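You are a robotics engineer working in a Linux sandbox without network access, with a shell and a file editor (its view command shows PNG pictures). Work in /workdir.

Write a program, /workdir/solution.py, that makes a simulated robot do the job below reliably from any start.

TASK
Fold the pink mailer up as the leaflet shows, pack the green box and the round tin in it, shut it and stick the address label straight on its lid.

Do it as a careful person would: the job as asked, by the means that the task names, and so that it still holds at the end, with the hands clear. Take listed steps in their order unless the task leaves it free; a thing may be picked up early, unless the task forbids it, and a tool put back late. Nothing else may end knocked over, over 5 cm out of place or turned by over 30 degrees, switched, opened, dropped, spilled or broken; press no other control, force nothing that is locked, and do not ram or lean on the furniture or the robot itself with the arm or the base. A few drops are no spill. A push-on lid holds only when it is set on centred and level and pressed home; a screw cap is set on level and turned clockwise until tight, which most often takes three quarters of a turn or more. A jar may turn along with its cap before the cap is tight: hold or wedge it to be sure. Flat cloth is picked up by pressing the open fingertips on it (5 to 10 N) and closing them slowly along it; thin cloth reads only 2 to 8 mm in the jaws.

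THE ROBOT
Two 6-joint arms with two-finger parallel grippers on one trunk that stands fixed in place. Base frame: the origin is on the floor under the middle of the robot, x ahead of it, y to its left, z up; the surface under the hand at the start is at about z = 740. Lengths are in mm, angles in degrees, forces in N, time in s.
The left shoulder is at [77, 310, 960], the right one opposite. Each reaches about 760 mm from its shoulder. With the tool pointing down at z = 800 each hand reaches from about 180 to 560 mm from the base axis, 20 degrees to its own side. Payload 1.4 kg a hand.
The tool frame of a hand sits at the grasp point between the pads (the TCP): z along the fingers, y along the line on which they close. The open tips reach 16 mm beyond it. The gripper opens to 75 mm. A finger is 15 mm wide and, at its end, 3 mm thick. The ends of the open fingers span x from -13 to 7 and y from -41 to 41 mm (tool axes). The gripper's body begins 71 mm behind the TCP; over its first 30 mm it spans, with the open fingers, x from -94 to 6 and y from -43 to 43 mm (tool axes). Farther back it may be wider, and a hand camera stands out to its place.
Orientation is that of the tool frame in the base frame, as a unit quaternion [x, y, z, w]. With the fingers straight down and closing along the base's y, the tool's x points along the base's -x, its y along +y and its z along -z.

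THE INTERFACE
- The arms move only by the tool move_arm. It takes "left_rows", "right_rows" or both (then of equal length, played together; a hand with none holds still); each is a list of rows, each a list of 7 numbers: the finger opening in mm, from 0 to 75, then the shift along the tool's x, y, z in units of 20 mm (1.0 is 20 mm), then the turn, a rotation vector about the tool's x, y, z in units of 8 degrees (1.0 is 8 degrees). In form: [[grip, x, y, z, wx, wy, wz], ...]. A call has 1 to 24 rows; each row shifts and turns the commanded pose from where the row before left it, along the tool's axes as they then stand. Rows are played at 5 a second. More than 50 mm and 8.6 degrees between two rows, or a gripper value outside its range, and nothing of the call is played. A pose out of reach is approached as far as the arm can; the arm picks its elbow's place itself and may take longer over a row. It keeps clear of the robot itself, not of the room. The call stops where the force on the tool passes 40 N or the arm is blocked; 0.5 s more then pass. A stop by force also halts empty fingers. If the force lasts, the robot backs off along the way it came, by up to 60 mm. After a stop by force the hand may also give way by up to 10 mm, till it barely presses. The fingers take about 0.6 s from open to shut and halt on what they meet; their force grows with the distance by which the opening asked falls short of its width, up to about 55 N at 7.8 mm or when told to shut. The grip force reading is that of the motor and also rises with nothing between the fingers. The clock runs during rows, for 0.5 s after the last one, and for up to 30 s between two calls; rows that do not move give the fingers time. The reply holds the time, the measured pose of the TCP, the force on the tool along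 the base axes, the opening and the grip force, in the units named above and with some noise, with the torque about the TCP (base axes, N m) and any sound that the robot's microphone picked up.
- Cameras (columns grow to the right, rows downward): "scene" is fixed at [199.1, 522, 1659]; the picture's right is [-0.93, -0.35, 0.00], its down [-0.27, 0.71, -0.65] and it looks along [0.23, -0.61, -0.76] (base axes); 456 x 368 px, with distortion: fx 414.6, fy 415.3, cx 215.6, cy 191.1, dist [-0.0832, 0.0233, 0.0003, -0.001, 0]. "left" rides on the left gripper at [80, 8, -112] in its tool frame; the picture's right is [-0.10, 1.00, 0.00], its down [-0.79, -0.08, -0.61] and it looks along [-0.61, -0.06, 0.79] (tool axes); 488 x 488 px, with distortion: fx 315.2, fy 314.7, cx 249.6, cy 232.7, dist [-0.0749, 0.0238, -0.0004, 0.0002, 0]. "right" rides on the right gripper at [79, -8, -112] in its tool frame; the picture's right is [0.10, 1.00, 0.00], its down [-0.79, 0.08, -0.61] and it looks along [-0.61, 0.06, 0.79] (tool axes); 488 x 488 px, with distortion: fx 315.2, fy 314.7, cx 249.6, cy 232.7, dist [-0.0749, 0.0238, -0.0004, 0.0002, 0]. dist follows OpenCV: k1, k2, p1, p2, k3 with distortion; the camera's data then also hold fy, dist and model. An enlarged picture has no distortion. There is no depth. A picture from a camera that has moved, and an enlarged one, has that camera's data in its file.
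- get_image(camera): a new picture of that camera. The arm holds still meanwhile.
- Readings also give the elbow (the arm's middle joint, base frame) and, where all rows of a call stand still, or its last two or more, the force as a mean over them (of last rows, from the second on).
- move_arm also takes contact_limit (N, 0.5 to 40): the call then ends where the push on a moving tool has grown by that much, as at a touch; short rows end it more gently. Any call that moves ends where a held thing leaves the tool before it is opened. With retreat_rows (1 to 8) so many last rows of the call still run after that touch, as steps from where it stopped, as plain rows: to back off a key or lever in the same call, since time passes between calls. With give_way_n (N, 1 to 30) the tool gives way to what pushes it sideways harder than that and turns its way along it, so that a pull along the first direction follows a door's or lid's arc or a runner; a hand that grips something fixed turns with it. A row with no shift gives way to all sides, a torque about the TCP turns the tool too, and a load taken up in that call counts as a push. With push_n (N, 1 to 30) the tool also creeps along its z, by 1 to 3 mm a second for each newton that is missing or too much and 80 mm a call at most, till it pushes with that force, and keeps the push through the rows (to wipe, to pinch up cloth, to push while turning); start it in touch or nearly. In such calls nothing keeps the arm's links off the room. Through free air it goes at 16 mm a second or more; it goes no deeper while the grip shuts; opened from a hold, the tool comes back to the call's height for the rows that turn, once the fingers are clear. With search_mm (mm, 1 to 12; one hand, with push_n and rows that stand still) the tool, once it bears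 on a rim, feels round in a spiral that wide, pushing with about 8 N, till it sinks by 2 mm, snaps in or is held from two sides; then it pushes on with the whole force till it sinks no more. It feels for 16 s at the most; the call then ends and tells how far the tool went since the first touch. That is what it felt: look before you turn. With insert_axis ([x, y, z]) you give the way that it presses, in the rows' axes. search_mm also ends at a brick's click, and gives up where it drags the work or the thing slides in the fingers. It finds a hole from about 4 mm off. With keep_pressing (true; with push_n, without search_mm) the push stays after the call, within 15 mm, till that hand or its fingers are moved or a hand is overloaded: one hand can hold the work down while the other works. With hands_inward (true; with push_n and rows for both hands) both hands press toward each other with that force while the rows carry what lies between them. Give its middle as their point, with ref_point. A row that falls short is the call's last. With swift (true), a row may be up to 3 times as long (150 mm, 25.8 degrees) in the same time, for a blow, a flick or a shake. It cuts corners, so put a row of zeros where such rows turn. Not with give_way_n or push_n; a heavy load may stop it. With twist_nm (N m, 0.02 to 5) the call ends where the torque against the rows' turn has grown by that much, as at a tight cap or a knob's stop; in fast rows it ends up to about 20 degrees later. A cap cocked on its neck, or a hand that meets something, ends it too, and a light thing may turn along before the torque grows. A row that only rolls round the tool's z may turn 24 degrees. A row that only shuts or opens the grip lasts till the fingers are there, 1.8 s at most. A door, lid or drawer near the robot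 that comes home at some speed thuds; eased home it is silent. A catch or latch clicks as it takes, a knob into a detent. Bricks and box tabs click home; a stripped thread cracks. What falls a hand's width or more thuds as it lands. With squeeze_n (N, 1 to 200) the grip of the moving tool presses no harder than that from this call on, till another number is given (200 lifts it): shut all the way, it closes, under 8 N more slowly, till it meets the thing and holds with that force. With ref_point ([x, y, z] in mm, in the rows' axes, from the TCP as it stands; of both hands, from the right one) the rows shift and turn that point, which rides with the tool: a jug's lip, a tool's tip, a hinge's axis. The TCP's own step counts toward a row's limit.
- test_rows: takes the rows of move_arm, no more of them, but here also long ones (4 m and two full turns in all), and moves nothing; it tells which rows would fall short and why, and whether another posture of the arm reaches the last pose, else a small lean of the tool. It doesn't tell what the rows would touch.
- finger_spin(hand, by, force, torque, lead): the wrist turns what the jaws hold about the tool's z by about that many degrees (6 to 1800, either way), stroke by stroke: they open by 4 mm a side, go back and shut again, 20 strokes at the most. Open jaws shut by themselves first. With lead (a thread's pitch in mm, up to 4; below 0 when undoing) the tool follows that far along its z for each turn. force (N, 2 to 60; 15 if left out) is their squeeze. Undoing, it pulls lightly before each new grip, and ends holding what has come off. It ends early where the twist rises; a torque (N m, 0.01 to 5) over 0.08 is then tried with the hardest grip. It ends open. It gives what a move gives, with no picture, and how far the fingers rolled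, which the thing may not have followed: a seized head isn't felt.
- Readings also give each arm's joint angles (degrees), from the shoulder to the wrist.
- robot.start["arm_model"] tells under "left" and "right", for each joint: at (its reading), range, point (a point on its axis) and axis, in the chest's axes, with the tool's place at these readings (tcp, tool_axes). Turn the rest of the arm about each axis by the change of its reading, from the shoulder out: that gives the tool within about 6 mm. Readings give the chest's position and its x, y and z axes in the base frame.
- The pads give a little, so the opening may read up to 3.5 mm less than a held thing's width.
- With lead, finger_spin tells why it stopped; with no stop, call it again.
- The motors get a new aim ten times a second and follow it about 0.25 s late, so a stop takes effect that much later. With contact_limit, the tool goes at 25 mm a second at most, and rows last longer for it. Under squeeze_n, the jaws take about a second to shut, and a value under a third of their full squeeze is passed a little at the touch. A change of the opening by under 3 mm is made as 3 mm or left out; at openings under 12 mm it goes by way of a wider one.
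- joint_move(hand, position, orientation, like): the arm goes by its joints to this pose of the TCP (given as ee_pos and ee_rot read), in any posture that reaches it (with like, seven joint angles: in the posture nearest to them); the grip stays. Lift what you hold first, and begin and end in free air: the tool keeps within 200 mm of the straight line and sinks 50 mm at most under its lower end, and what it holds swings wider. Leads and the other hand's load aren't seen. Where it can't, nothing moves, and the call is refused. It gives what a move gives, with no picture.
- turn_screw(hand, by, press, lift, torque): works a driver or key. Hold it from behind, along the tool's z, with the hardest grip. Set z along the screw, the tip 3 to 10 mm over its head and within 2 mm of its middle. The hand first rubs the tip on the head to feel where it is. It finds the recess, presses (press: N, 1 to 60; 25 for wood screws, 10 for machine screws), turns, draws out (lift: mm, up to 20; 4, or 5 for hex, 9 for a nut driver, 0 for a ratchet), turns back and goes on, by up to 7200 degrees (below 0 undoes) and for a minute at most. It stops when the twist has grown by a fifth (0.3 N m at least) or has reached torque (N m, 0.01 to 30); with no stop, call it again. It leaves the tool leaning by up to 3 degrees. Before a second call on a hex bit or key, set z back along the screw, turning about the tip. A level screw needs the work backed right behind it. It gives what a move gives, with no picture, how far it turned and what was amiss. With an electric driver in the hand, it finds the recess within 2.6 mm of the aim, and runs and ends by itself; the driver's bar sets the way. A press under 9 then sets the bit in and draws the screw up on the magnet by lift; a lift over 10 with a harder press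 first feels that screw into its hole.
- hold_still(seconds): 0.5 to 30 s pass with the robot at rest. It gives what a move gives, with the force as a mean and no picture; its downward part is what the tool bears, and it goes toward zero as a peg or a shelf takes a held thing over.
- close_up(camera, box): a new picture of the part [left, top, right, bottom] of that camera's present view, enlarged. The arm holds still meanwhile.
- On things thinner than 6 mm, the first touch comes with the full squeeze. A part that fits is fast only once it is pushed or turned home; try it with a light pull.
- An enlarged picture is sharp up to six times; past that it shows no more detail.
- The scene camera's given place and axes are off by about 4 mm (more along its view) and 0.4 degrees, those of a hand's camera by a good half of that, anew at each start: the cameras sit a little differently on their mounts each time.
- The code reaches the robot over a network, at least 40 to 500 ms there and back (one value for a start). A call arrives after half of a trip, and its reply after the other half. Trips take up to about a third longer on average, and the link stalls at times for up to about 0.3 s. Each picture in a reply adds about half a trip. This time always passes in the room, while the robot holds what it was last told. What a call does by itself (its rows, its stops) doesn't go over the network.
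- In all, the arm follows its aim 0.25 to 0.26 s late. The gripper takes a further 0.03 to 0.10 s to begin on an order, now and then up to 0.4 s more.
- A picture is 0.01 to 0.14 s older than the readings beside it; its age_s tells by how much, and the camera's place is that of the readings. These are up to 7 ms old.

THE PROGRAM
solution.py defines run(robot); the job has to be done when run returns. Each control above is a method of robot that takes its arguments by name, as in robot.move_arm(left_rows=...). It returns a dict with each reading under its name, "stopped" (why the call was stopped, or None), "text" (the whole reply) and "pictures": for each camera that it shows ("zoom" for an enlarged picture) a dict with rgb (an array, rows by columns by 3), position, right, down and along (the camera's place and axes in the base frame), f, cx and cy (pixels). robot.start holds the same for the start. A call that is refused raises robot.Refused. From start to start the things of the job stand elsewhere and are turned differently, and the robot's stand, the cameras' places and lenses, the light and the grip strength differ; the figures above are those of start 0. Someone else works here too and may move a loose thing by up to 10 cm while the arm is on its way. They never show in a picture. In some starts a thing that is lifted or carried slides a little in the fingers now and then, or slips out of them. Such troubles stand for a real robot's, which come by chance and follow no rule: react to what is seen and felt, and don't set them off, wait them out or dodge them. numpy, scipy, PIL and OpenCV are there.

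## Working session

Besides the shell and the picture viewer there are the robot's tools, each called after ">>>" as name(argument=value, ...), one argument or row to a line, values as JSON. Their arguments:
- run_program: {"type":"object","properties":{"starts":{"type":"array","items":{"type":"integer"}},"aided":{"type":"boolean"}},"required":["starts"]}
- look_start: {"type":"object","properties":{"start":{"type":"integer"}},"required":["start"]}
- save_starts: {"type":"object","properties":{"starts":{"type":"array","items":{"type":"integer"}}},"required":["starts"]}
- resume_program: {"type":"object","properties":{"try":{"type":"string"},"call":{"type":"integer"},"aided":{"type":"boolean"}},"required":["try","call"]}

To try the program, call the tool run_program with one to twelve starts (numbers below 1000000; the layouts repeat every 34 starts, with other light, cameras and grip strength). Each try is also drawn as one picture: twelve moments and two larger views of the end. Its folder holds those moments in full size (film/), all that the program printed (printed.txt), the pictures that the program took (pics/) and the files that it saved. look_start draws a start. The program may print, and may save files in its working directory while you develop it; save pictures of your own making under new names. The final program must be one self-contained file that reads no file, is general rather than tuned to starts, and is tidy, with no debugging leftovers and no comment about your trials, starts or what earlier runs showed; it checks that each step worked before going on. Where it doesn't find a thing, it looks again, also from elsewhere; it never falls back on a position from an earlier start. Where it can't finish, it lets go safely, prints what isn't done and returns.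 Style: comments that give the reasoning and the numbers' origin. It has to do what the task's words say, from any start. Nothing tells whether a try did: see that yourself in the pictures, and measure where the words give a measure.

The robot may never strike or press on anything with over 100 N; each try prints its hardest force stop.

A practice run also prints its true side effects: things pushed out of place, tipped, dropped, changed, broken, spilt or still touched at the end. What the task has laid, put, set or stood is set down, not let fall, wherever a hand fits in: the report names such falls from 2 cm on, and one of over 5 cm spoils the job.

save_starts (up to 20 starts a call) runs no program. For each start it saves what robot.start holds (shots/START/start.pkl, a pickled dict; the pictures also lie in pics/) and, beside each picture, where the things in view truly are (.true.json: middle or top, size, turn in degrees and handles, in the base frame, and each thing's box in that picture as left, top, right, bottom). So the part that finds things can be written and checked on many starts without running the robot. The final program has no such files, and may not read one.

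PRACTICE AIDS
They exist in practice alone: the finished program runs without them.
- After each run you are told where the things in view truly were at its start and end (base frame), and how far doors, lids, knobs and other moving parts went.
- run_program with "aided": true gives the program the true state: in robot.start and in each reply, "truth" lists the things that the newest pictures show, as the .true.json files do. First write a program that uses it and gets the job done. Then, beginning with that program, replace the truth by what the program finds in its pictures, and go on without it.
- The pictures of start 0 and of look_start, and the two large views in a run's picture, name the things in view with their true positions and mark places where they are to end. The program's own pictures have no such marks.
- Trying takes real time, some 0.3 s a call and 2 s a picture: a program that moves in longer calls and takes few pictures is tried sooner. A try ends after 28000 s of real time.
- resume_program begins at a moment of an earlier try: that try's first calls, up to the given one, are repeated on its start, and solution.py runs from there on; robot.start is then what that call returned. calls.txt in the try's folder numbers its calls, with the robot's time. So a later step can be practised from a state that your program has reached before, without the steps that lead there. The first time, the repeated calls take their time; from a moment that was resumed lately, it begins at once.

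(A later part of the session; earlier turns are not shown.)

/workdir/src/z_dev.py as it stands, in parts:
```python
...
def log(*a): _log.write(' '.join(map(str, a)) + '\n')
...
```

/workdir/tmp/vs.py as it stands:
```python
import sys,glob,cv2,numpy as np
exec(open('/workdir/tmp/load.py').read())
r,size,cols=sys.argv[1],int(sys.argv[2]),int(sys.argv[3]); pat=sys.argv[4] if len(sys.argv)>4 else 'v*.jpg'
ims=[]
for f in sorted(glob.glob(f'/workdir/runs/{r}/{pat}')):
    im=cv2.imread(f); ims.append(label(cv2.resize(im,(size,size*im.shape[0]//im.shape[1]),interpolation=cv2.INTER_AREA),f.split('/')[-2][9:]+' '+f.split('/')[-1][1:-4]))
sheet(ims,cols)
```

>>> run_program(
  starts=[209,218,213,221,232,207],
  aided=true,
)

```text
start 209: the program ran to its end; ended at 149 s after 118 calls; force stops 0; side effects: none; picture: runs/098_start209/film.png
truly, at the start (base frame, mm): pink mailer middle [338.0, -79.0, 741.0], turned -88.0 degrees; green box middle [502.0, 187.0, 749.0], turned -137.0 degrees; pink mailer inside top [342.0, -79.0, 743.0], turned -88.0 degrees; round tin middle [325.0, 218.0, 748.0], turned -100.0 degrees; address label middle [443.0, -295.0, 815.0], turned -103.0 degrees; pink mailer left inner wall middle [331.0, 102.0, 741.0], turned to 0.0 degrees (shut 90.0, open 0.0); pink mailer right outer wall middle [342.0, -197.0, 741.0], turned to -0.0 degrees (shut 90.0, open 0.0); pink mailer right wall top middle [343.0, -229.0, 741.0], turned to 0.0 degrees (shut 90.0, open 0.0); pink mailer left wall top middle [332.0, 70.0, 741.0], turned to 0.0 degrees (shut 90.0, open 0.0); pink mailer right inner wall middle [344.0, -261.0, 741.0], turned to 0.0 degrees (shut 90.0, open 0.0); pink mailer right back ear middle [423.0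, -185.0, 741.0], turned to 0.0 degrees (shut 90.0, open 0.0); pink mailer left outer wall middle [333.0, 38.0, 741.0], turned to -0.0 degrees (shut 90.0, open 0.0); pink mailer right front ear middle [260.0, -191.0, 741.0], turned to -0.0 degrees (shut 90.0, open 0.0); pink mailer left front ear middle [252.0, 26.0, 741.0], turned to -0.0 degrees (shut 90.0, open 0.0); pink mailer left back ear middle [415.0, 32.0, 741.0], turned to 0.0 degrees (shut 90.0, open 0.0); label feeder middle [485.0, -305.0, 777.0], turned -103.0 degrees
truly, at the end (base frame, mm): pink mailer middle [291.0, -98.0, 742.0], turned -87.0 degrees; green box middle [532.0, 290.0, 749.0], turned -136.0 degrees; pink mailer inside top [295.0, -98.0, 743.0], turned -87.0 degrees; round tin middle [325.0, 218.0, 748.0], turned -100.0 degrees; address label middle [443.0, -295.0, 815.0], turned -103.0 degrees; pink mailer right inner wall middle [302.0, -280.0, 743.0], turned to 1.2 degrees (shut 90.0, open 0.0); pink mailer right wall top middle [300.0, -248.0, 742.0], turned to 1.1 degrees (shut 90.0, open 0.0); pink mailer right front ear middle [216.0, -212.0, 742.0], turned to 1.2 degrees (shut 90.0, open 0.0); pink mailer right outer wall middle [298.0, -216.0, 742.0], turned to 0.4 degrees (shut 90.0, open 0.0); pink mailer left front ear middle [203.0, 5.0, 742.0], turned to -0.0 degrees (shut 90.0, open 0.0); pink mailer right back ear middle [374.0, -202.0, 757.0], turned to 3.7 degrees (shut 90.0, open 0.0); pink mailer left outer wall middle [284.0, 19.0, 742.0], turned to 0.2 degrees (shut 90.0, open 0.0); pink mailer left wall top middle [282.0, 51.0, 742.0], turned to 0.0 degrees (shut 90.0, open 0.0); pink mailer left inner wall middle [280.0, 83.0, 742.0], turned to 0.0 degrees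 (shut 90.0, open 0.0); pink mailer left back ear middle [362.0, 15.0, 755.0], turned to -0.0 degrees (shut 90.0, open 0.0); pink mailer front wall middle [208.0, -103.0, 742.0], turned to 0.7 degrees (shut 90.0, open 0.0)
truly, parts that move: pink mailer left inner wall turns from 90 (shut) to 0 (open) degrees: 0 at the start, 0 to 0 on the way, 0 at the end; pink mailer right outer wall turns from 90 (shut) to 0 (open) degrees: -0 at the start, -0 to 8.7 on the way, 0.4 at the end; pink mailer right wall top turns from 90 (shut) to 0 (open) degrees: 0 at the start, 0 to 1.3 on the way, 1.1 at the end; pink mailer left wall top turns from 90 (shut) to 0 (open) degrees: 0 at the start, 0 to 0 on the way, 0 at the end; pink mailer right inner wall turns from 90 (shut) to 0 (open) degrees: 0 at the start, 0 to 1.3 on the way, 1.2 at the end; pink mailer right back ear turns from 90 (shut) to 0 (open) degrees: 0 at the start, 0 to 14.3 on the way, 3.7 at the end; pink mailer left outer wall turns from 90 (shut) to 0 (open) degrees: -0 at the start, -0.4 to 0.2 on the way, 0.2 at the end; pink mailer right front ear turns from 90 (shut) to 0 (open) degrees: -0 at the start, -0 to 2.5 on the way, 1.2 at the end
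raising the back wall: the lid is not in the jaws
FAILED raising the back wall

start 218: the program ran to its end; ended at 462 s after 313 calls; force stops 1, the hardest at 40 N; side effects: none; picture: runs/098_start218/film.png
truly, at the start (base frame, mm): pink mailer middle [321.0, -39.0, 741.0], turned -86.0 degrees; green box middle [362.0, 203.0, 749.0], turned -12.0 degrees; pink mailer inside top [325.0, -39.0, 743.0], turned -86.0 degrees; round tin middle [467.0, 218.0, 748.0], turned 32.0 degrees; address label middle [453.0, -302.0, 815.0], turned -99.0 degrees; blue plug middle [345.0, 551.0, 747.0], turned -174.0 degrees; green plug middle [305.0, 561.0, 747.0], turned -9.0 degrees; blue plug middle [385.0, 551.0, 747.0], turned -150.0 degrees; green plug middle [265.0, 561.0, 747.0], turned -12.0 degrees; blue lead middle [365.0, 428.0, 743.0]; green lead middle [285.0, 428.0, 743.0]; pink mailer right outer wall middle [330.0, -156.0, 741.0], turned to -0.0 degrees (shut 90.0, open 0.0); portable welder middle [474.0, 620.0, 776.0], turned -90.0 degrees; stylus stand middle [480.0, 460.0, 797.0], turned -90.0 degrees; pink mailer right wall top middle [332.0, -189.0, 741.0], turned to 0.0 degrees (shut 90.0, open 0.0); pink mailer right front ear middle [248.0, -154.0, 741.0], turned to -0.0 degrees (shut 90.0, open 0.0)
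truly, at the end (base frame, mm): pink mailer middle [361.0, -104.0, 741.0], turned -98.0 degrees; green box middle [362.0, 203.0, 749.0], turned -12.0 degrees; pink mailer inside top [365.0, -104.0, 743.0], turned -98.0 degrees; round tin middle [467.0, 218.0, 748.0], turned 32.0 degrees; address label middle [453.0, -302.0, 815.0], turned -99.0 degrees; pink mailer tuck flap middle [419.0, -112.0, 930.0], turned to -1.2 degrees (shut 90.0, open 0.0); pink mailer left lid wing middle [429.0, -15.0, 853.0], turned to 6.3 degrees (shut 90.0, open 0.0); pink mailer right wall top middle [342.0, -231.0, 786.0], turned to 50.9 degrees (shut 90.0, open 0.0); pink mailer left wall top middle [373.0, -19.0, 800.0], turned to 81.9 degrees (shut 90.0, open 0.0); pink mailer lid middle [417.0, -112.0, 852.0], turned to -0.2 degrees (shut 90.0, open 0.0); pink mailer right inner wall middle [346.0, -204.0, 800.0], turned to 63.0 degrees (shut 90.0, open 0.0); pink mailer right lid wing middle [403.0, -209.0, 853.0], turned to -0.2 degrees (shut 90.0, open 0.0); pink mailer left front ear middle [343.0, -15.0, 769.0], turned to 89.5 degrees (shut 90.0, open 0.0); pink mailer left inner wall middle [373.0, -23.0, 772.0], turned to 97.3 degrees (shut 90.0, open 0.0); pink mailer left outer wall middle [374.0, -16.0, 771.0], turned to 89.6 degrees (shut 90.0, open 0.0); pink mailer front wall middle [307.0, -96.0, 770.0], turned to 89.3 degrees (shut 90.0, open 0.0)
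truly, parts that move: pink mailer right outer wall turns from 90 (shut) to 0 (open) degrees: -0 at the start, -4.9 to 90.4 on the way, 45.4 at the end; pink mailer right wall top turns from 90 (shut) to 0 (open) degrees: 0 at the start, -0.5 to 99 on the way, 50.9 at the end; pink mailer right front ear turns from 90 (shut) to 0 (open) degrees: -0 at the start, -23 to 150.3 on the way, 88.2 at the end; pink mailer right inner wall turns from 90 (shut) to 0 (open) degrees: 0 at the start, -3.6 to 110.6 on the way, 63 at the end; pink mailer left inner wall turns from 90 (shut) to 0 (open) degrees: 0 at the start, -2.3 to 107.6 on the way, 97.3 at the end; pink mailer left wall top turns from 90 (shut) to 0 (open) degrees: 0 at the start, 0 to 98.6 on the way, 81.9 at the end; pink mailer right back ear turns from 90 (shut) to 0 (open) degrees: 0 at the start, -13.3 to 150.8 on the way, 88.7 at the end; pink mailer left outer wall turns from 90 (shut) to 0 (open) degrees: -0 at the start, -0.4 to 90.5 on the way, 89.6 at the end
folding the right ears in: stopped in row 4 (right hand): the force on the tool passed its limit at 40 N (the readings are from after the stop); the commanded pose is now the measured one
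packing the green box: the front wall is not in the jaws
packing the green box: the front wall is not in the jaws
FAILED packing the green box

start 213: the program ran to its end; ended at 320 s after 192 calls; force stops 2, the hardest at 40 N; side effects: none; picture: runs/098_start213/film.png
truly, at the start (base frame, mm): pink mailer middle [269.0, 58.0, 741.0], turned -79.0 degrees; green box middle [513.0, 304.0, 749.0], turned -47.0 degrees; pink mailer inside top [273.0, 58.0, 743.0], turned -79.0 degrees; round tin middle [415.0, 272.0, 748.0], turned 115.0 degrees; address label middle [431.0, -188.0, 815.0], turned -107.0 degrees; pink mailer right outer wall middle [292.0, -58.0, 741.0], turned to -0.0 degrees (shut 90.0, open 0.0); pink mailer right wall top middle [298.0, -89.0, 741.0], turned to 0.0 degrees (shut 90.0, open 0.0); pink mailer right front ear middle [210.0, -65.0, 741.0], turned to -0.0 degrees (shut 90.0, open 0.0); pink mailer right inner wall middle [304.0, -120.0, 741.0], turned to 0.0 degrees (shut 90.0, open 0.0); pink mailer right back ear middle [370.0, -33.0, 741.0], turned to 0.0 degrees (shut 90.0, open 0.0); pink mailer front wall middle [188.0, 42.0, 741.0], turned to 0.0 degrees (shut 90.0, open 0.0); pink mailer back wall middle [350.0, 74.0, 741.0], turned to -0.0 degrees (shut 90.0, open 0.0); pink mailer left back ear middle [328.0, 180.0, 741.0], turned to 0.0 degrees (shut 90.0, open 0.0); pink mailer left inner wall middle [234.0, 236.0, 741.0], turned to 0.0 degrees (shut 90.0, open 0.0); pink mailer left lid wing middle [412.0, 186.0, 741.0], turned to 0.0 degrees (shut 90.0, open 0.0); pink mailer left wall top middle [240.0, 205.0, 741.0], turned to 0.0 degrees (shut 90.0, open 0.0)
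truly, at the end (base frame, mm): pink mailer middle [319.0, 23.0, 741.0], turned -91.0 degrees; green box middle [513.0, 304.0, 749.0], turned -47.0 degrees; pink mailer inside top [323.0, 23.0, 743.0], turned -91.0 degrees; round tin middle [415.0, 272.0, 748.0], turned 115.0 degrees; address label middle [431.0, -188.0, 815.0], turned -107.0 degrees; pink mailer right inner wall middle [317.0, -159.0, 742.0], turned to -0.0 degrees (shut 90.0, open 0.0); pink mailer right front ear middle [254.0, -84.0, 769.0], turned to -20.4 degrees (shut 90.0, open 0.0); pink mailer right wall top middle [317.0, -127.0, 742.0], turned to -0.0 degrees (shut 90.0, open 0.0); pink mailer left lid wing middle [411.0, 120.0, 846.0], turned to -0.4 degrees (shut 90.0, open 0.0); pink mailer right lid wing middle [406.0, -76.0, 847.0], turned to 7.3 degrees (shut 90.0, open 0.0); pink mailer left front ear middle [259.0, 131.0, 769.0], turned to -15.2 degrees (shut 90.0, open 0.0); pink mailer right outer wall middle [317.0, -95.0, 742.0], turned to 0.2 degrees (shut 90.0, open 0.0); pink mailer tuck flap middle [436.0, 21.0, 919.0], turned to 1.3 degrees (shut 90.0, open 0.0); pink mailer right back ear middle [381.0, -87.0, 767.0], turned to -1.3 degrees (shut 90.0, open 0.0); pink mailer left back ear middle [361.0, 107.0, 775.0], turned to 89.3 degrees (shut 90.0, open 0.0); pink mailer lid middle [410.0, 22.0, 846.0], turned to -0.1 degrees (shut 90.0, open 0.0)
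truly, parts that move: pink mailer right outer wall turns from 90 (shut) to 0 (open) degrees: -0 at the start, -0.5 to 1.1 on the way, 0.2 at the end; pink mailer right wall top turns from 90 (shut) to 0 (open) degrees: 0 at the start, -0.1 to 0 on the way, -0 at the end; pink mailer right front ear turns from 90 (shut) to 0 (open) degrees: -0 at the start, -39.3 to -0 on the way, -20.4 at the end; pink mailer right inner wall turns from 90 (shut) to 0 (open) degrees: 0 at the start, 0 to 0 on the way, -0 at the end; pink mailer right back ear turns from 90 (shut) to 0 (open) degrees: 0 at the start, -1.4 to 0.4 on the way, -1.3 at the end; pink mailer front wall turns from 90 (shut) to 0 (open) degrees: 0 at the start, 0 to 149.8 on the way, 87.5 at the end; pink mailer back wall turns from 90 (shut) to 0 (open) degrees: -0 at the start, -0 to 86 on the way, 70.3 at the end; pink mailer left back ear turns from 90 (shut) to 0 (open) degrees: 0 at the start, -12.3 to 151.7 on the way, 89.3 at the end
folding the left ears in: stopped in row 4 (left hand): the force on the tool passed its limit at 40 N (the readings are from after the stop); the commanded pose is now the measured one
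folding the left ears in: stopped in row 4 (left hand): the force on the tool passed its limit at 40 N (the readings are from after the stop); the commanded pose is now the measured one
FAILED folding the left ears in

start 221: the program ran to its end; ended at 233 s after 150 calls; force stops 1, the hardest at 40 N; side effects: none; picture: runs/098_start221/film.png
truly, at the start (base frame, mm): pink mailer middle [341.0, 26.0, 741.0], turned -110.0 degrees; green box middle [685.0, 156.0, 749.0], turned 10.0 degrees; pink mailer inside top [345.0, 25.0, 743.0], turned -110.0 degrees; round tin middle [513.0, 249.0, 748.0], turned -44.0 degrees; address label middle [522.0, -232.0, 815.0], turned -89.0 degrees; pink mailer right outer wall middle [301.0, -84.0, 741.0], turned to -0.0 degrees (shut 90.0, open 0.0); pink mailer right wall top middle [290.0, -115.0, 741.0], turned to 0.0 degrees (shut 90.0, open 0.0); pink mailer right back ear middle [381.0, -104.0, 741.0], turned to 0.0 degrees (shut 90.0, open 0.0); pink mailer left front ear middle [302.0, 156.0, 741.0], turned to -0.0 degrees (shut 90.0, open 0.0); pink mailer left inner wall middle [403.0, 197.0, 741.0], turned to 0.0 degrees (shut 90.0, open 0.0); pink mailer right inner wall middle [279.0, -145.0, 741.0], turned to 0.0 degrees (shut 90.0, open 0.0); pink mailer left wall top middle [393.0, 167.0, 741.0], turned to 0.0 degrees (shut 90.0, open 0.0); pink mailer left outer wall middle [381.0, 136.0, 741.0], turned to -0.0 degrees (shut 90.0, open 0.0); pink mailer right front ear middle [227.0, -48.0, 741.0], turned to -0.0 degrees (shut 90.0, open 0.0); pink mailer back wall middle [419.0, -2.0, 741.0], turned to -0.0 degrees (shut 90.0, open 0.0); pink mailer right lid wing middle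 [463.0, -123.0, 741.0], turned to 0.0 degrees (shut 90.0, open 0.0)
truly, at the end (base frame, mm): pink mailer middle [409.0, 13.0, 741.0], turned -109.0 degrees; green box middle [685.0, 156.0, 749.0], turned 10.0 degrees; pink mailer inside top [413.0, 12.0, 743.0], turned -109.0 degrees; round tin middle [513.0, 249.0, 748.0], turned -44.0 degrees; address label middle [522.0, -232.0, 815.0], turned -89.0 degrees; pink mailer right inner wall middle [349.0, -158.0, 742.0], turned to 0.3 degrees (shut 90.0, open 0.0); pink mailer right wall top middle [359.0, -128.0, 742.0], turned to -0.4 degrees (shut 90.0, open 0.0); pink mailer right lid wing middle [462.0, -109.0, 846.0], turned to -0.2 degrees (shut 90.0, open 0.0); pink mailer right outer wall middle [370.0, -98.0, 742.0], turned to 0.1 degrees (shut 90.0, open 0.0); pink mailer right back ear middle [433.0, -110.0, 768.0], turned to -1.0 degrees (shut 90.0, open 0.0); pink mailer left lid wing middle [524.0, 77.0, 848.0], turned to 10.1 degrees (shut 90.0, open 0.0); pink mailer right front ear middle [296.0, -62.0, 742.0], turned to 1.0 degrees (shut 90.0, open 0.0); pink mailer tuck flap middle [519.0, -25.0, 919.0], turned to 1.2 degrees (shut 90.0, open 0.0); pink mailer left front ear middle [368.0, 143.0, 742.0], turned to 0.5 degrees (shut 90.0, open 0.0); pink mailer lid middle [494.0, -17.0, 846.0], turned to -0.7 degrees (shut 90.0, open 0.0); pink mailer front wall middle [331.0, 41.0, 742.0], turned to 0.1 degrees (shut 90.0, open 0.0)
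truly, parts that move: pink mailer right outer wall turns from 90 (shut) to 0 (open) degrees: -0 at the start, -3.4 to 8.6 on the way, 0.1 at the end; pink mailer right wall top turns from 90 (shut) to 0 (open) degrees: 0 at the start, -0.4 to 1.3 on the way, -0.4 at the end; pink mailer right back ear turns from 90 (shut) to 0 (open) degrees: 0 at the start, -8.9 to 14.3 on the way, -1 at the end; pink mailer left front ear turns from 90 (shut) to 0 (open) degrees: -0 at the start, -0 to 0.5 on the way, 0.5 at the end; pink mailer left inner wall turns from 90 (shut) to 0 (open) degrees: 0 at the start, 0 to 0 on the way, -0 at the end; pink mailer right inner wall turns from 90 (shut) to 0 (open) degrees: 0 at the start, 0 to 1.7 on the way, 0.3 at the end; pink mailer left wall top turns from 90 (shut) to 0 (open) degrees: 0 at the start, 0 to 0 on the way, -0 at the end; pink mailer left outer wall turns from 90 (shut) to 0 (open) degrees: -0 at the start, -0.3 to 0.8 on the way, 0.7 at the end
raising the front wall: stopped in row 4 (left hand): the force on the tool passed its limit at 40 N (the readings are from after the stop); the commanded pose is now the measured one
FAILED raising the front wall

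start 232: the program ran to its end; ended at 336 s after 197 calls; force stops 0; side effects: mo mailer front is still touched; picture: runs/098_start232/film.png
truly, at the start (base frame, mm): pink mailer middle [358.0, -22.0, 741.0], turned -59.0 degrees; green box middle [560.0, 219.0, 749.0], turned 161.0 degrees; pink mailer inside top [362.0, -20.0, 743.0], turned -59.0 degrees; round tin middle [510.0, 322.0, 748.0], turned -63.0 degrees; address label middle [539.0, -182.0, 815.0], turned -86.0 degrees; pink mailer right front ear middle [344.0, -157.0, 741.0], turned to -0.0 degrees (shut 90.0, open 0.0); pink mailer front wall middle [287.0, -64.0, 741.0], turned to 0.0 degrees (shut 90.0, open 0.0); pink mailer right outer wall middle [419.0, -122.0, 741.0], turned to -0.0 degrees (shut 90.0, open 0.0); pink mailer right wall top middle [435.0, -150.0, 741.0], turned to 0.0 degrees (shut 90.0, open 0.0); pink mailer right inner wall middle [452.0, -177.0, 741.0], turned to 0.0 degrees (shut 90.0, open 0.0); pink mailer left back ear middle [372.0, 114.0, 741.0], turned to 0.0 degrees (shut 90.0, open 0.0); pink mailer left inner wall middle [265.0, 134.0, 741.0], turned to 0.0 degrees (shut 90.0, open 0.0); pink mailer left wall top middle [281.0, 107.0, 741.0], turned to 0.0 degrees (shut 90.0, open 0.0); pink mailer left front ear middle [232.0, 29.0, 741.0], turned to -0.0 degrees (shut 90.0, open 0.0); pink mailer left lid wing middle [449.0, 148.0, 741.0], turned to 0.0 degrees (shut 90.0, open 0.0); pink mailer right back ear middle [484.0, -73.0, 741.0], turned to 0.0 degrees (shut 90.0, open 0.0)
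truly, at the end (base frame, mm): pink mailer middle [413.0, -19.0, 741.0], turned -85.0 degrees; green box middle [560.0, 219.0, 749.0], turned 161.0 degrees; pink mailer inside top [417.0, -19.0, 743.0], turned -85.0 degrees; round tin middle [510.0, 322.0, 748.0], turned -63.0 degrees; address label middle [539.0, -182.0, 815.0], turned -86.0 degrees; pink mailer right front ear middle [352.0, -127.0, 769.0], turned to -44.5 degrees (shut 90.0, open 0.0); pink mailer front wall middle [359.0, -24.0, 770.0], turned to 89.4 degrees (shut 90.0, open 0.0); pink mailer right outer wall middle [424.0, -136.0, 742.0], turned to 0.3 degrees (shut 90.0, open 0.0); pink mailer right wall top middle [427.0, -168.0, 742.0], turned to -0.4 degrees (shut 90.0, open 0.0); pink mailer right back ear middle [487.0, -121.0, 767.0], turned to -0.8 degrees (shut 90.0, open 0.0); pink mailer back wall middle [477.0, -13.0, 769.0], turned to 68.5 degrees (shut 90.0, open 0.0); pink mailer right inner wall middle [430.0, -200.0, 742.0], turned to 0.5 degrees (shut 90.0, open 0.0); pink mailer left front ear middle [333.0, 76.0, 769.0], turned to -44.5 degrees (shut 90.0, open 0.0); pink mailer right lid wing middle [516.0, -108.0, 845.0], turned to 0.3 degrees (shut 90.0, open 0.0); pink mailer lid middle [507.0, -11.0, 844.0], turned to -0.4 degrees (shut 90.0, open 0.0); pink mailer left back ear middle [447.0, 69.0, 776.0], turned to 90.4 degrees (shut 90.0, open 0.0)
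truly, parts that move: pink mailer right front ear turns from 90 (shut) to 0 (open) degrees: -0 at the start, -78.3 to 6 on the way, -44.5 at the end; pink mailer front wall turns from 90 (shut) to 0 (open) degrees: 0 at the start, 0 to 161 on the way, 89.4 at the end; pink mailer right outer wall turns from 90 (shut) to 0 (open) degrees: -0 at the start, -7 to 6.6 on the way, 0.3 at the end; pink mailer right wall top turns from 90 (shut) to 0 (open) degrees: 0 at the start, -0.4 to 2.3 on the way, -0.4 at the end; pink mailer right inner wall turns from 90 (shut) to 0 (open) degrees: 0 at the start, 0 to 3.3 on the way, 0.5 at the end; pink mailer left back ear turns from 90 (shut) to 0 (open) degrees: 0 at the start, -10.6 to 153.3 on the way, 90.4 at the end; pink mailer left inner wall turns from 90 (shut) to 0 (open) degrees: 0 at the start, 0 to 0.3 on the way, 0.2 at the end; pink mailer left wall top turns from 90 (shut) to 0 (open) degrees: 0 at the start, 0 to 0.5 on the way, 0.3 at the end
FAILED folding the left ears in

start 207: the program ran to its end; ended at 416 s after 259 calls; force stops 0; side effects: mo mailer front is still touched; picture: runs/098_start207/film.png
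truly, at the start (base frame, mm): pink mailer middle [308.0, -15.0, 741.0], turned -111.0 degrees; green box middle [514.0, 250.0, 749.0], turned 96.0 degrees; pink mailer inside top [312.0, -17.0, 743.0], turned -111.0 degrees; round tin middle [596.0, 182.0, 748.0], turned -141.0 degrees; address label middle [483.0, -226.0, 815.0], turned -105.0 degrees; pink mailer right outer wall middle [266.0, -125.0, 742.0], turned to 0.0 degrees (shut 90.0, open 0.0); green lead middle [285.0, 478.0, 743.0]; pink mailer right wall top middle [254.0, -155.0, 742.0], turned to 0.0 degrees (shut 90.0, open 0.0); pink mailer right front ear middle [193.0, -87.0, 741.0], turned to -0.0 degrees (shut 90.0, open 0.0); pink mailer right inner wall middle [243.0, -185.0, 742.0], turned to 0.0 degrees (shut 90.0, open 0.0); pink mailer right back ear middle [345.0, -146.0, 741.0], turned to 0.0 degrees (shut 90.0, open 0.0); pink mailer front wall middle [231.0, 14.0, 741.0], turned to 0.0 degrees (shut 90.0, open 0.0); blue lead middle [365.0, 478.0, 743.0]; green plug middle [265.0, 611.0, 747.0], turned -12.0 degrees; green plug middle [305.0, 611.0, 747.0], turned -9.0 degrees; pink mailer back wall middle [386.0, -46.0, 741.0], turned to -0.0 degrees (shut 90.0, open 0.0)
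truly, at the end (base frame, mm): pink mailer middle [403.0, -23.0, 741.0], turned -90.0 degrees; green box middle [514.0, 250.0, 749.0], turned 96.0 degrees; pink mailer inside top [407.0, -23.0, 743.0], turned -90.0 degrees; round tin middle [596.0, 182.0, 748.0], turned -141.0 degrees; address label middle [483.0, -226.0, 815.0], turned -105.0 degrees; pink mailer right front ear middle [333.0, -126.0, 769.0], turned to -39.4 degrees (shut 90.0, open 0.0); pink mailer front wall middle [349.0, -23.0, 770.0], turned to 88.6 degrees (shut 90.0, open 0.0); pink mailer right outer wall middle [403.0, -141.0, 742.0], turned to 0.1 degrees (shut 90.0, open 0.0); pink mailer right wall top middle [403.0, -173.0, 742.0], turned to -0.4 degrees (shut 90.0, open 0.0); pink mailer right back ear middle [468.0, -132.0, 767.0], turned to -1.3 degrees (shut 90.0, open 0.0); pink mailer back wall middle [469.0, -24.0, 768.0], turned to 67.3 degrees (shut 90.0, open 0.0); pink mailer right inner wall middle [402.0, -205.0, 742.0], turned to 0.4 degrees (shut 90.0, open 0.0); pink mailer left front ear middle [334.0, 80.0, 769.0], turned to -39.8 degrees (shut 90.0, open 0.0); pink mailer right lid wing middle [500.0, -122.0, 844.0], turned to -0.2 degrees (shut 90.0, open 0.0); pink mailer lid middle [500.0, -24.0, 843.0], turned to -0.4 degrees (shut 90.0, open 0.0); pink mailer left back ear middle [447.0, 61.0, 776.0], turned to 89.7 degrees (shut 90.0, open 0.0)
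truly, parts that move: pink mailer right outer wall turns from 90 (shut) to 0 (open) degrees: 0 at the start, -1.9 to 7.3 on the way, 0.1 at the end; pink mailer right wall top turns from 90 (shut) to 0 (open) degrees: 0 at the start, -0.5 to 1.5 on the way, -0.4 at the end; pink mailer right front ear turns from 90 (shut) to 0 (open) degrees: -0 at the start, -70.4 to 6.6 on the way, -39.4 at the end; pink mailer right inner wall turns from 90 (shut) to 0 (open) degrees: 0 at the start, 0 to 1.3 on the way, 0.4 at the end; pink mailer right back ear turns from 90 (shut) to 0 (open) degrees: 0 at the start, -9.7 to 17.1 on the way, -1.3 at the end; pink mailer front wall turns from 90 (shut) to 0 (open) degrees: 0 at the start, 0 to 158.5 on the way, 88.6 at the end; pink mailer back wall turns from 90 (shut) to 0 (open) degrees: -0 at the start, -0 to 86.2 on the way, 67.3 at the end; pink mailer right lid wing turns from 90 (shut) to 0 (open) degrees: 0 at the start, -0.2 to 0.3 on the way, -0.2 at the end
raising the back wall: the blank's edge slips out of the jaws
FAILED folding the left ears in
```

```bash
cd /workdir; cat > tmp/lg.sh <<'EOF'
#!/bin/bash
# usage: lg.sh run fromRegex toRegex
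cd /workdir; for d in runs/$1; do echo "== $d"; sed -n "/${2:-SURVEY}/,/${3:-ZZZZ}/p" $d/log.txt | grep -av 'travel/travel\|SURVEY' | sed -E 's/^(#[0-9]+) [0-9.]+ [a-z_]+\//\1 /; s/^(#[0-9]+) [0-9.]+ /\1 /; s/ \?[A-Za-z,]*//; s/\| err.*//; s/([0-9])\.[0-9]?([] ])/\1\2/g; s/ [LR][a-z]*=-?[0-2] / /g; s/ [LR][a-z]*=-?[0-2] / /g; s/ [LR][a-z]*=-?[0-2]$//; s/ +/ /g; s/\[ /[/g; s/-0([] ])/0\1/g; s/the right //; s/\(the readings.*//' | cut -c1-${W:-150}; done
EOF
sed -i 's/s\/(\[0-9\])\\.\[0-9\]?(\[\] \])\/\\1\\2\/g;/s\/([0-9])\\.([] ])\/\\1\\2\/g;/' tmp/lg.sh; tmp/lg.sh '098*232' ck1 ck2; tmp/lg.sh '098*221' ck1 ck2 | head -24;  python3 tmp/vs.py '098*232' 400 4
```

```text
== runs/098_start232
#127 ===== ck1 @124 raising the front wall
 PLAN [382.5 -32.2 4.8] -> [392 -29.5 -13 ] cost 3 () 0.3s
 PLAN [382.5 -32.2 4.8] -> [392 -8 12] cost 3 () 0.3s
#130 hold_lid L4 at [90.9 60.3 121.1] d [2.5 -1.7 2.7] r [-0.2 -0.3 -0.1] F [-9.2 4.6 -0.8] w 59.8 
#131 hold_lid L3 at [53.4 61.6 120.9] d [-0.6 -0.4 -0.5] r [-0.1 0.4 0.1] F [2.4 -0.1 -0.1] w 2.1 
#132 raise_front L2 at [71.4 62.1 134.5] d [0.7 0.1 -0.8] r [0.2 -0.4 -0.2] F [-7.9 3.1 -1.6] w 2.1 
#133 raise_front L4 at [91.4 62.7 150.8] d [1.7 0.7 0.1] r [0.3 -0.7 -0.5] F [-3 0.8 -1 ] w 2.1 
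#134 >> [391.1 -7.1 10.8] tilt 1 B=72 Lw=5
#136 raise_front R6 at [-57.2 -34.2 28.1] d [0.7 0.8 -2.1] r [0 0.3 0 ] F [-0.8 0.2 -3.2] 
#137 raise_front L4 at [89.1 63.1 115 ] d [-0.6 1.1 -0.9] r [0.2 -0.1 -0.2] F [-1.6 1.4 -0.3] w 50.0 
#138 >> [392.1 -6.1 11.8] tilt 11 F=1 B=80 Lw=5
#139 let_go L7 at [108.2 117.1 187.1] d [0.3 -1.4 2.6] r [-0.4 -0.5 -0.5] F [-9.9 2.2 -3.2] w 50.0 
#141 hold_base L3 at [24.1 57.1 19.9] d [2.1 -0.9 2.6] r [-0.3 -0.5 0 ] F [-1.9 3 3.2] w 37.0 
#142 hold_base L11 at [21.5 58 0.4] d [-0.5 0 -2.8] r [0.3 0.7 0.8] F [4.3 -4.8 20.2] w 36.5 
#143 >> [400.2 -10 14.8] tilt 0 F=17 B=72 Lw=5
#144 raise_front R22 at [9.3 -30.8 32.7] d [15.9 4.2 3.9] r [1.3 -3.5 0.3] F [-7.4 1.2 5.2] w 36.8 
#145 >> [402.2 -8.9 16.8] tilt 0 F=135 B=72 Lw=5
#146 raise_front R12 at [19.2 -32.5 18.1] d [25.9 2.5 -10.7] r [0 -5.8 0.4] F [-7.4 2.9 18 ] w 37.2 
#148 >> [402.2 -8.9 16.8] tilt 0 F=161 B=72 Lfe=-78 Lw=5 Rfe=-78
#149 raise_front R21 at [-48.4 -34.2 91.8] d [2.7 0.8 0.7] r [0.1 0 0.1] F [1.1 -0.6 -0.7] w 43.9 
#150 let_go L15 at [20.6 112.6 76.5] d [-1.4 1 -1.2] r [0 0.1 -0.1] F [2.5 -2.7 -4 ] w 37.0 
#154 LOOK r true [402.2 -8.9 16.8] tilt 0 F=96 B=71 Lfe=-45 Lw=5 | moved [10.2 -0.9 4.8] 
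#154 ===== ck2 @151 folding the left ears in
== runs/098_start221
#104 ===== ck1 @101 raising the front wall
 PLAN [373 16.1 -16.1] -> [390 20 -16.1] cost 3 () 0.3s
 PLAN [373 16.1 -16.1] -> [392 29.5 16 ] cost 6 () 0.4s
#107 hold_lid R4 at [76.3 -63.5 119.7] d [-2 -1.5 -0.6] r [-0.1 0.4 0.2] F [-0.1 -0.2 2.1] w 60.6 
#108 hold_lid R3 at [51.3 -63.4 119.7] d [-2.7 -1.4 -1.7] r [-0.1 0.5 -0.2] F [2 0.9 0.4] w 2.3 
#109 raise_front R2 at [71.5 -63.2 132.5] d [0.8 -1.2 -2.7] r [-0.4 0.2 -0.2] F [-5.2 -2.2 -1.6] w 2.3 
#110 raise_front R3 at [80.2 -63.6 151.6] d [0.5 -1.6 -2 ] r [-0.6 -0.5 -0.1] F [-6.1 -3.2 -1.9] w 2.3 
#111 >> [391 19.1 -16.1] tilt 6 B=71 tuck=-1 Lw=10
#113 raise_front L6 at [-66.3 35 27.8] d [-8.4 0 -2.4] r [0.1 1.2 -0.1] F [-8.2 0 6.2] 
#114 raise_front R4 at [80.4 -64.1 116.8] d [0.7 -2.1 -1.8] r [-0.1 0.1 -0.2] F [-3 -1.6 0.2] w 49.6 
#115 >> [399 17.1 -17.1] tilt 5 F=1 B=80 lid=-1 tuck=-1
#116 let_go R7 at [95.2 -119.6 190.1] d [2.4 -1 1.4] r [0.2 -0.4 0 ] F [6.7 2.8 0 ] w 49.6 
#118 hold_base R3 at [22.4 -57.2 16.1] d [0.4 0.8 -1.2] r [0 0.3 0.2] F [-1.8 -1.9 1.5] w 37.7 
#119 hold_base R11 at [21.8 -61.1 -0.5] d [-0.2 -3.1 -3.7] r [-0.9 0.5 -0.5] F [0.4 -0.3 22.8] w 37.7 
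#120 >> [405 17.1 -18.1] tilt 0 F=8 B=79 lid=-1
#121 raise_front L22 at [26.3 38.3 22 ] d [33 3.3 -6.8] r [1.3 -7.6 -0.9] F [-4.4 0 1.8] w 35.1 
#122 >> [406 17.1 -19.1] tilt 0 B=75 lid=-1
#123 raise_front L12 at [38 49.1 5.7] d [44.7 14.1 -23.1] r [4.4 -10.9 -1.9] F [-7.9 -1.1 15.7] w 37.7 
#125 >> [407 16.1 -19.1] tilt 0 B=74
#126 raise_front L21 at [-50.7 35.2 90.3] d [0.4 0.2 -0.8] r [0 0.4 0.1] F [0.6 0.1 -3.6] w 44.1 
#127 let_go R15 at [22.9 -111.8 78.4] d [0.9 -0.3 0.7] r [0.2 -0.1 -0.2] F [1.2 1.2 -2.9] w 37.7 
#131 LOOK l true [407 17.1 -19.1] tilt 0 B=73 lid=-1 tuck=-1 Lw=10 | moved [17 -2.9 -3 ] 
 PLAN [407 17.1 -19.1] -> [407 17.1 -19.1] cost 3 () 0.0s
```

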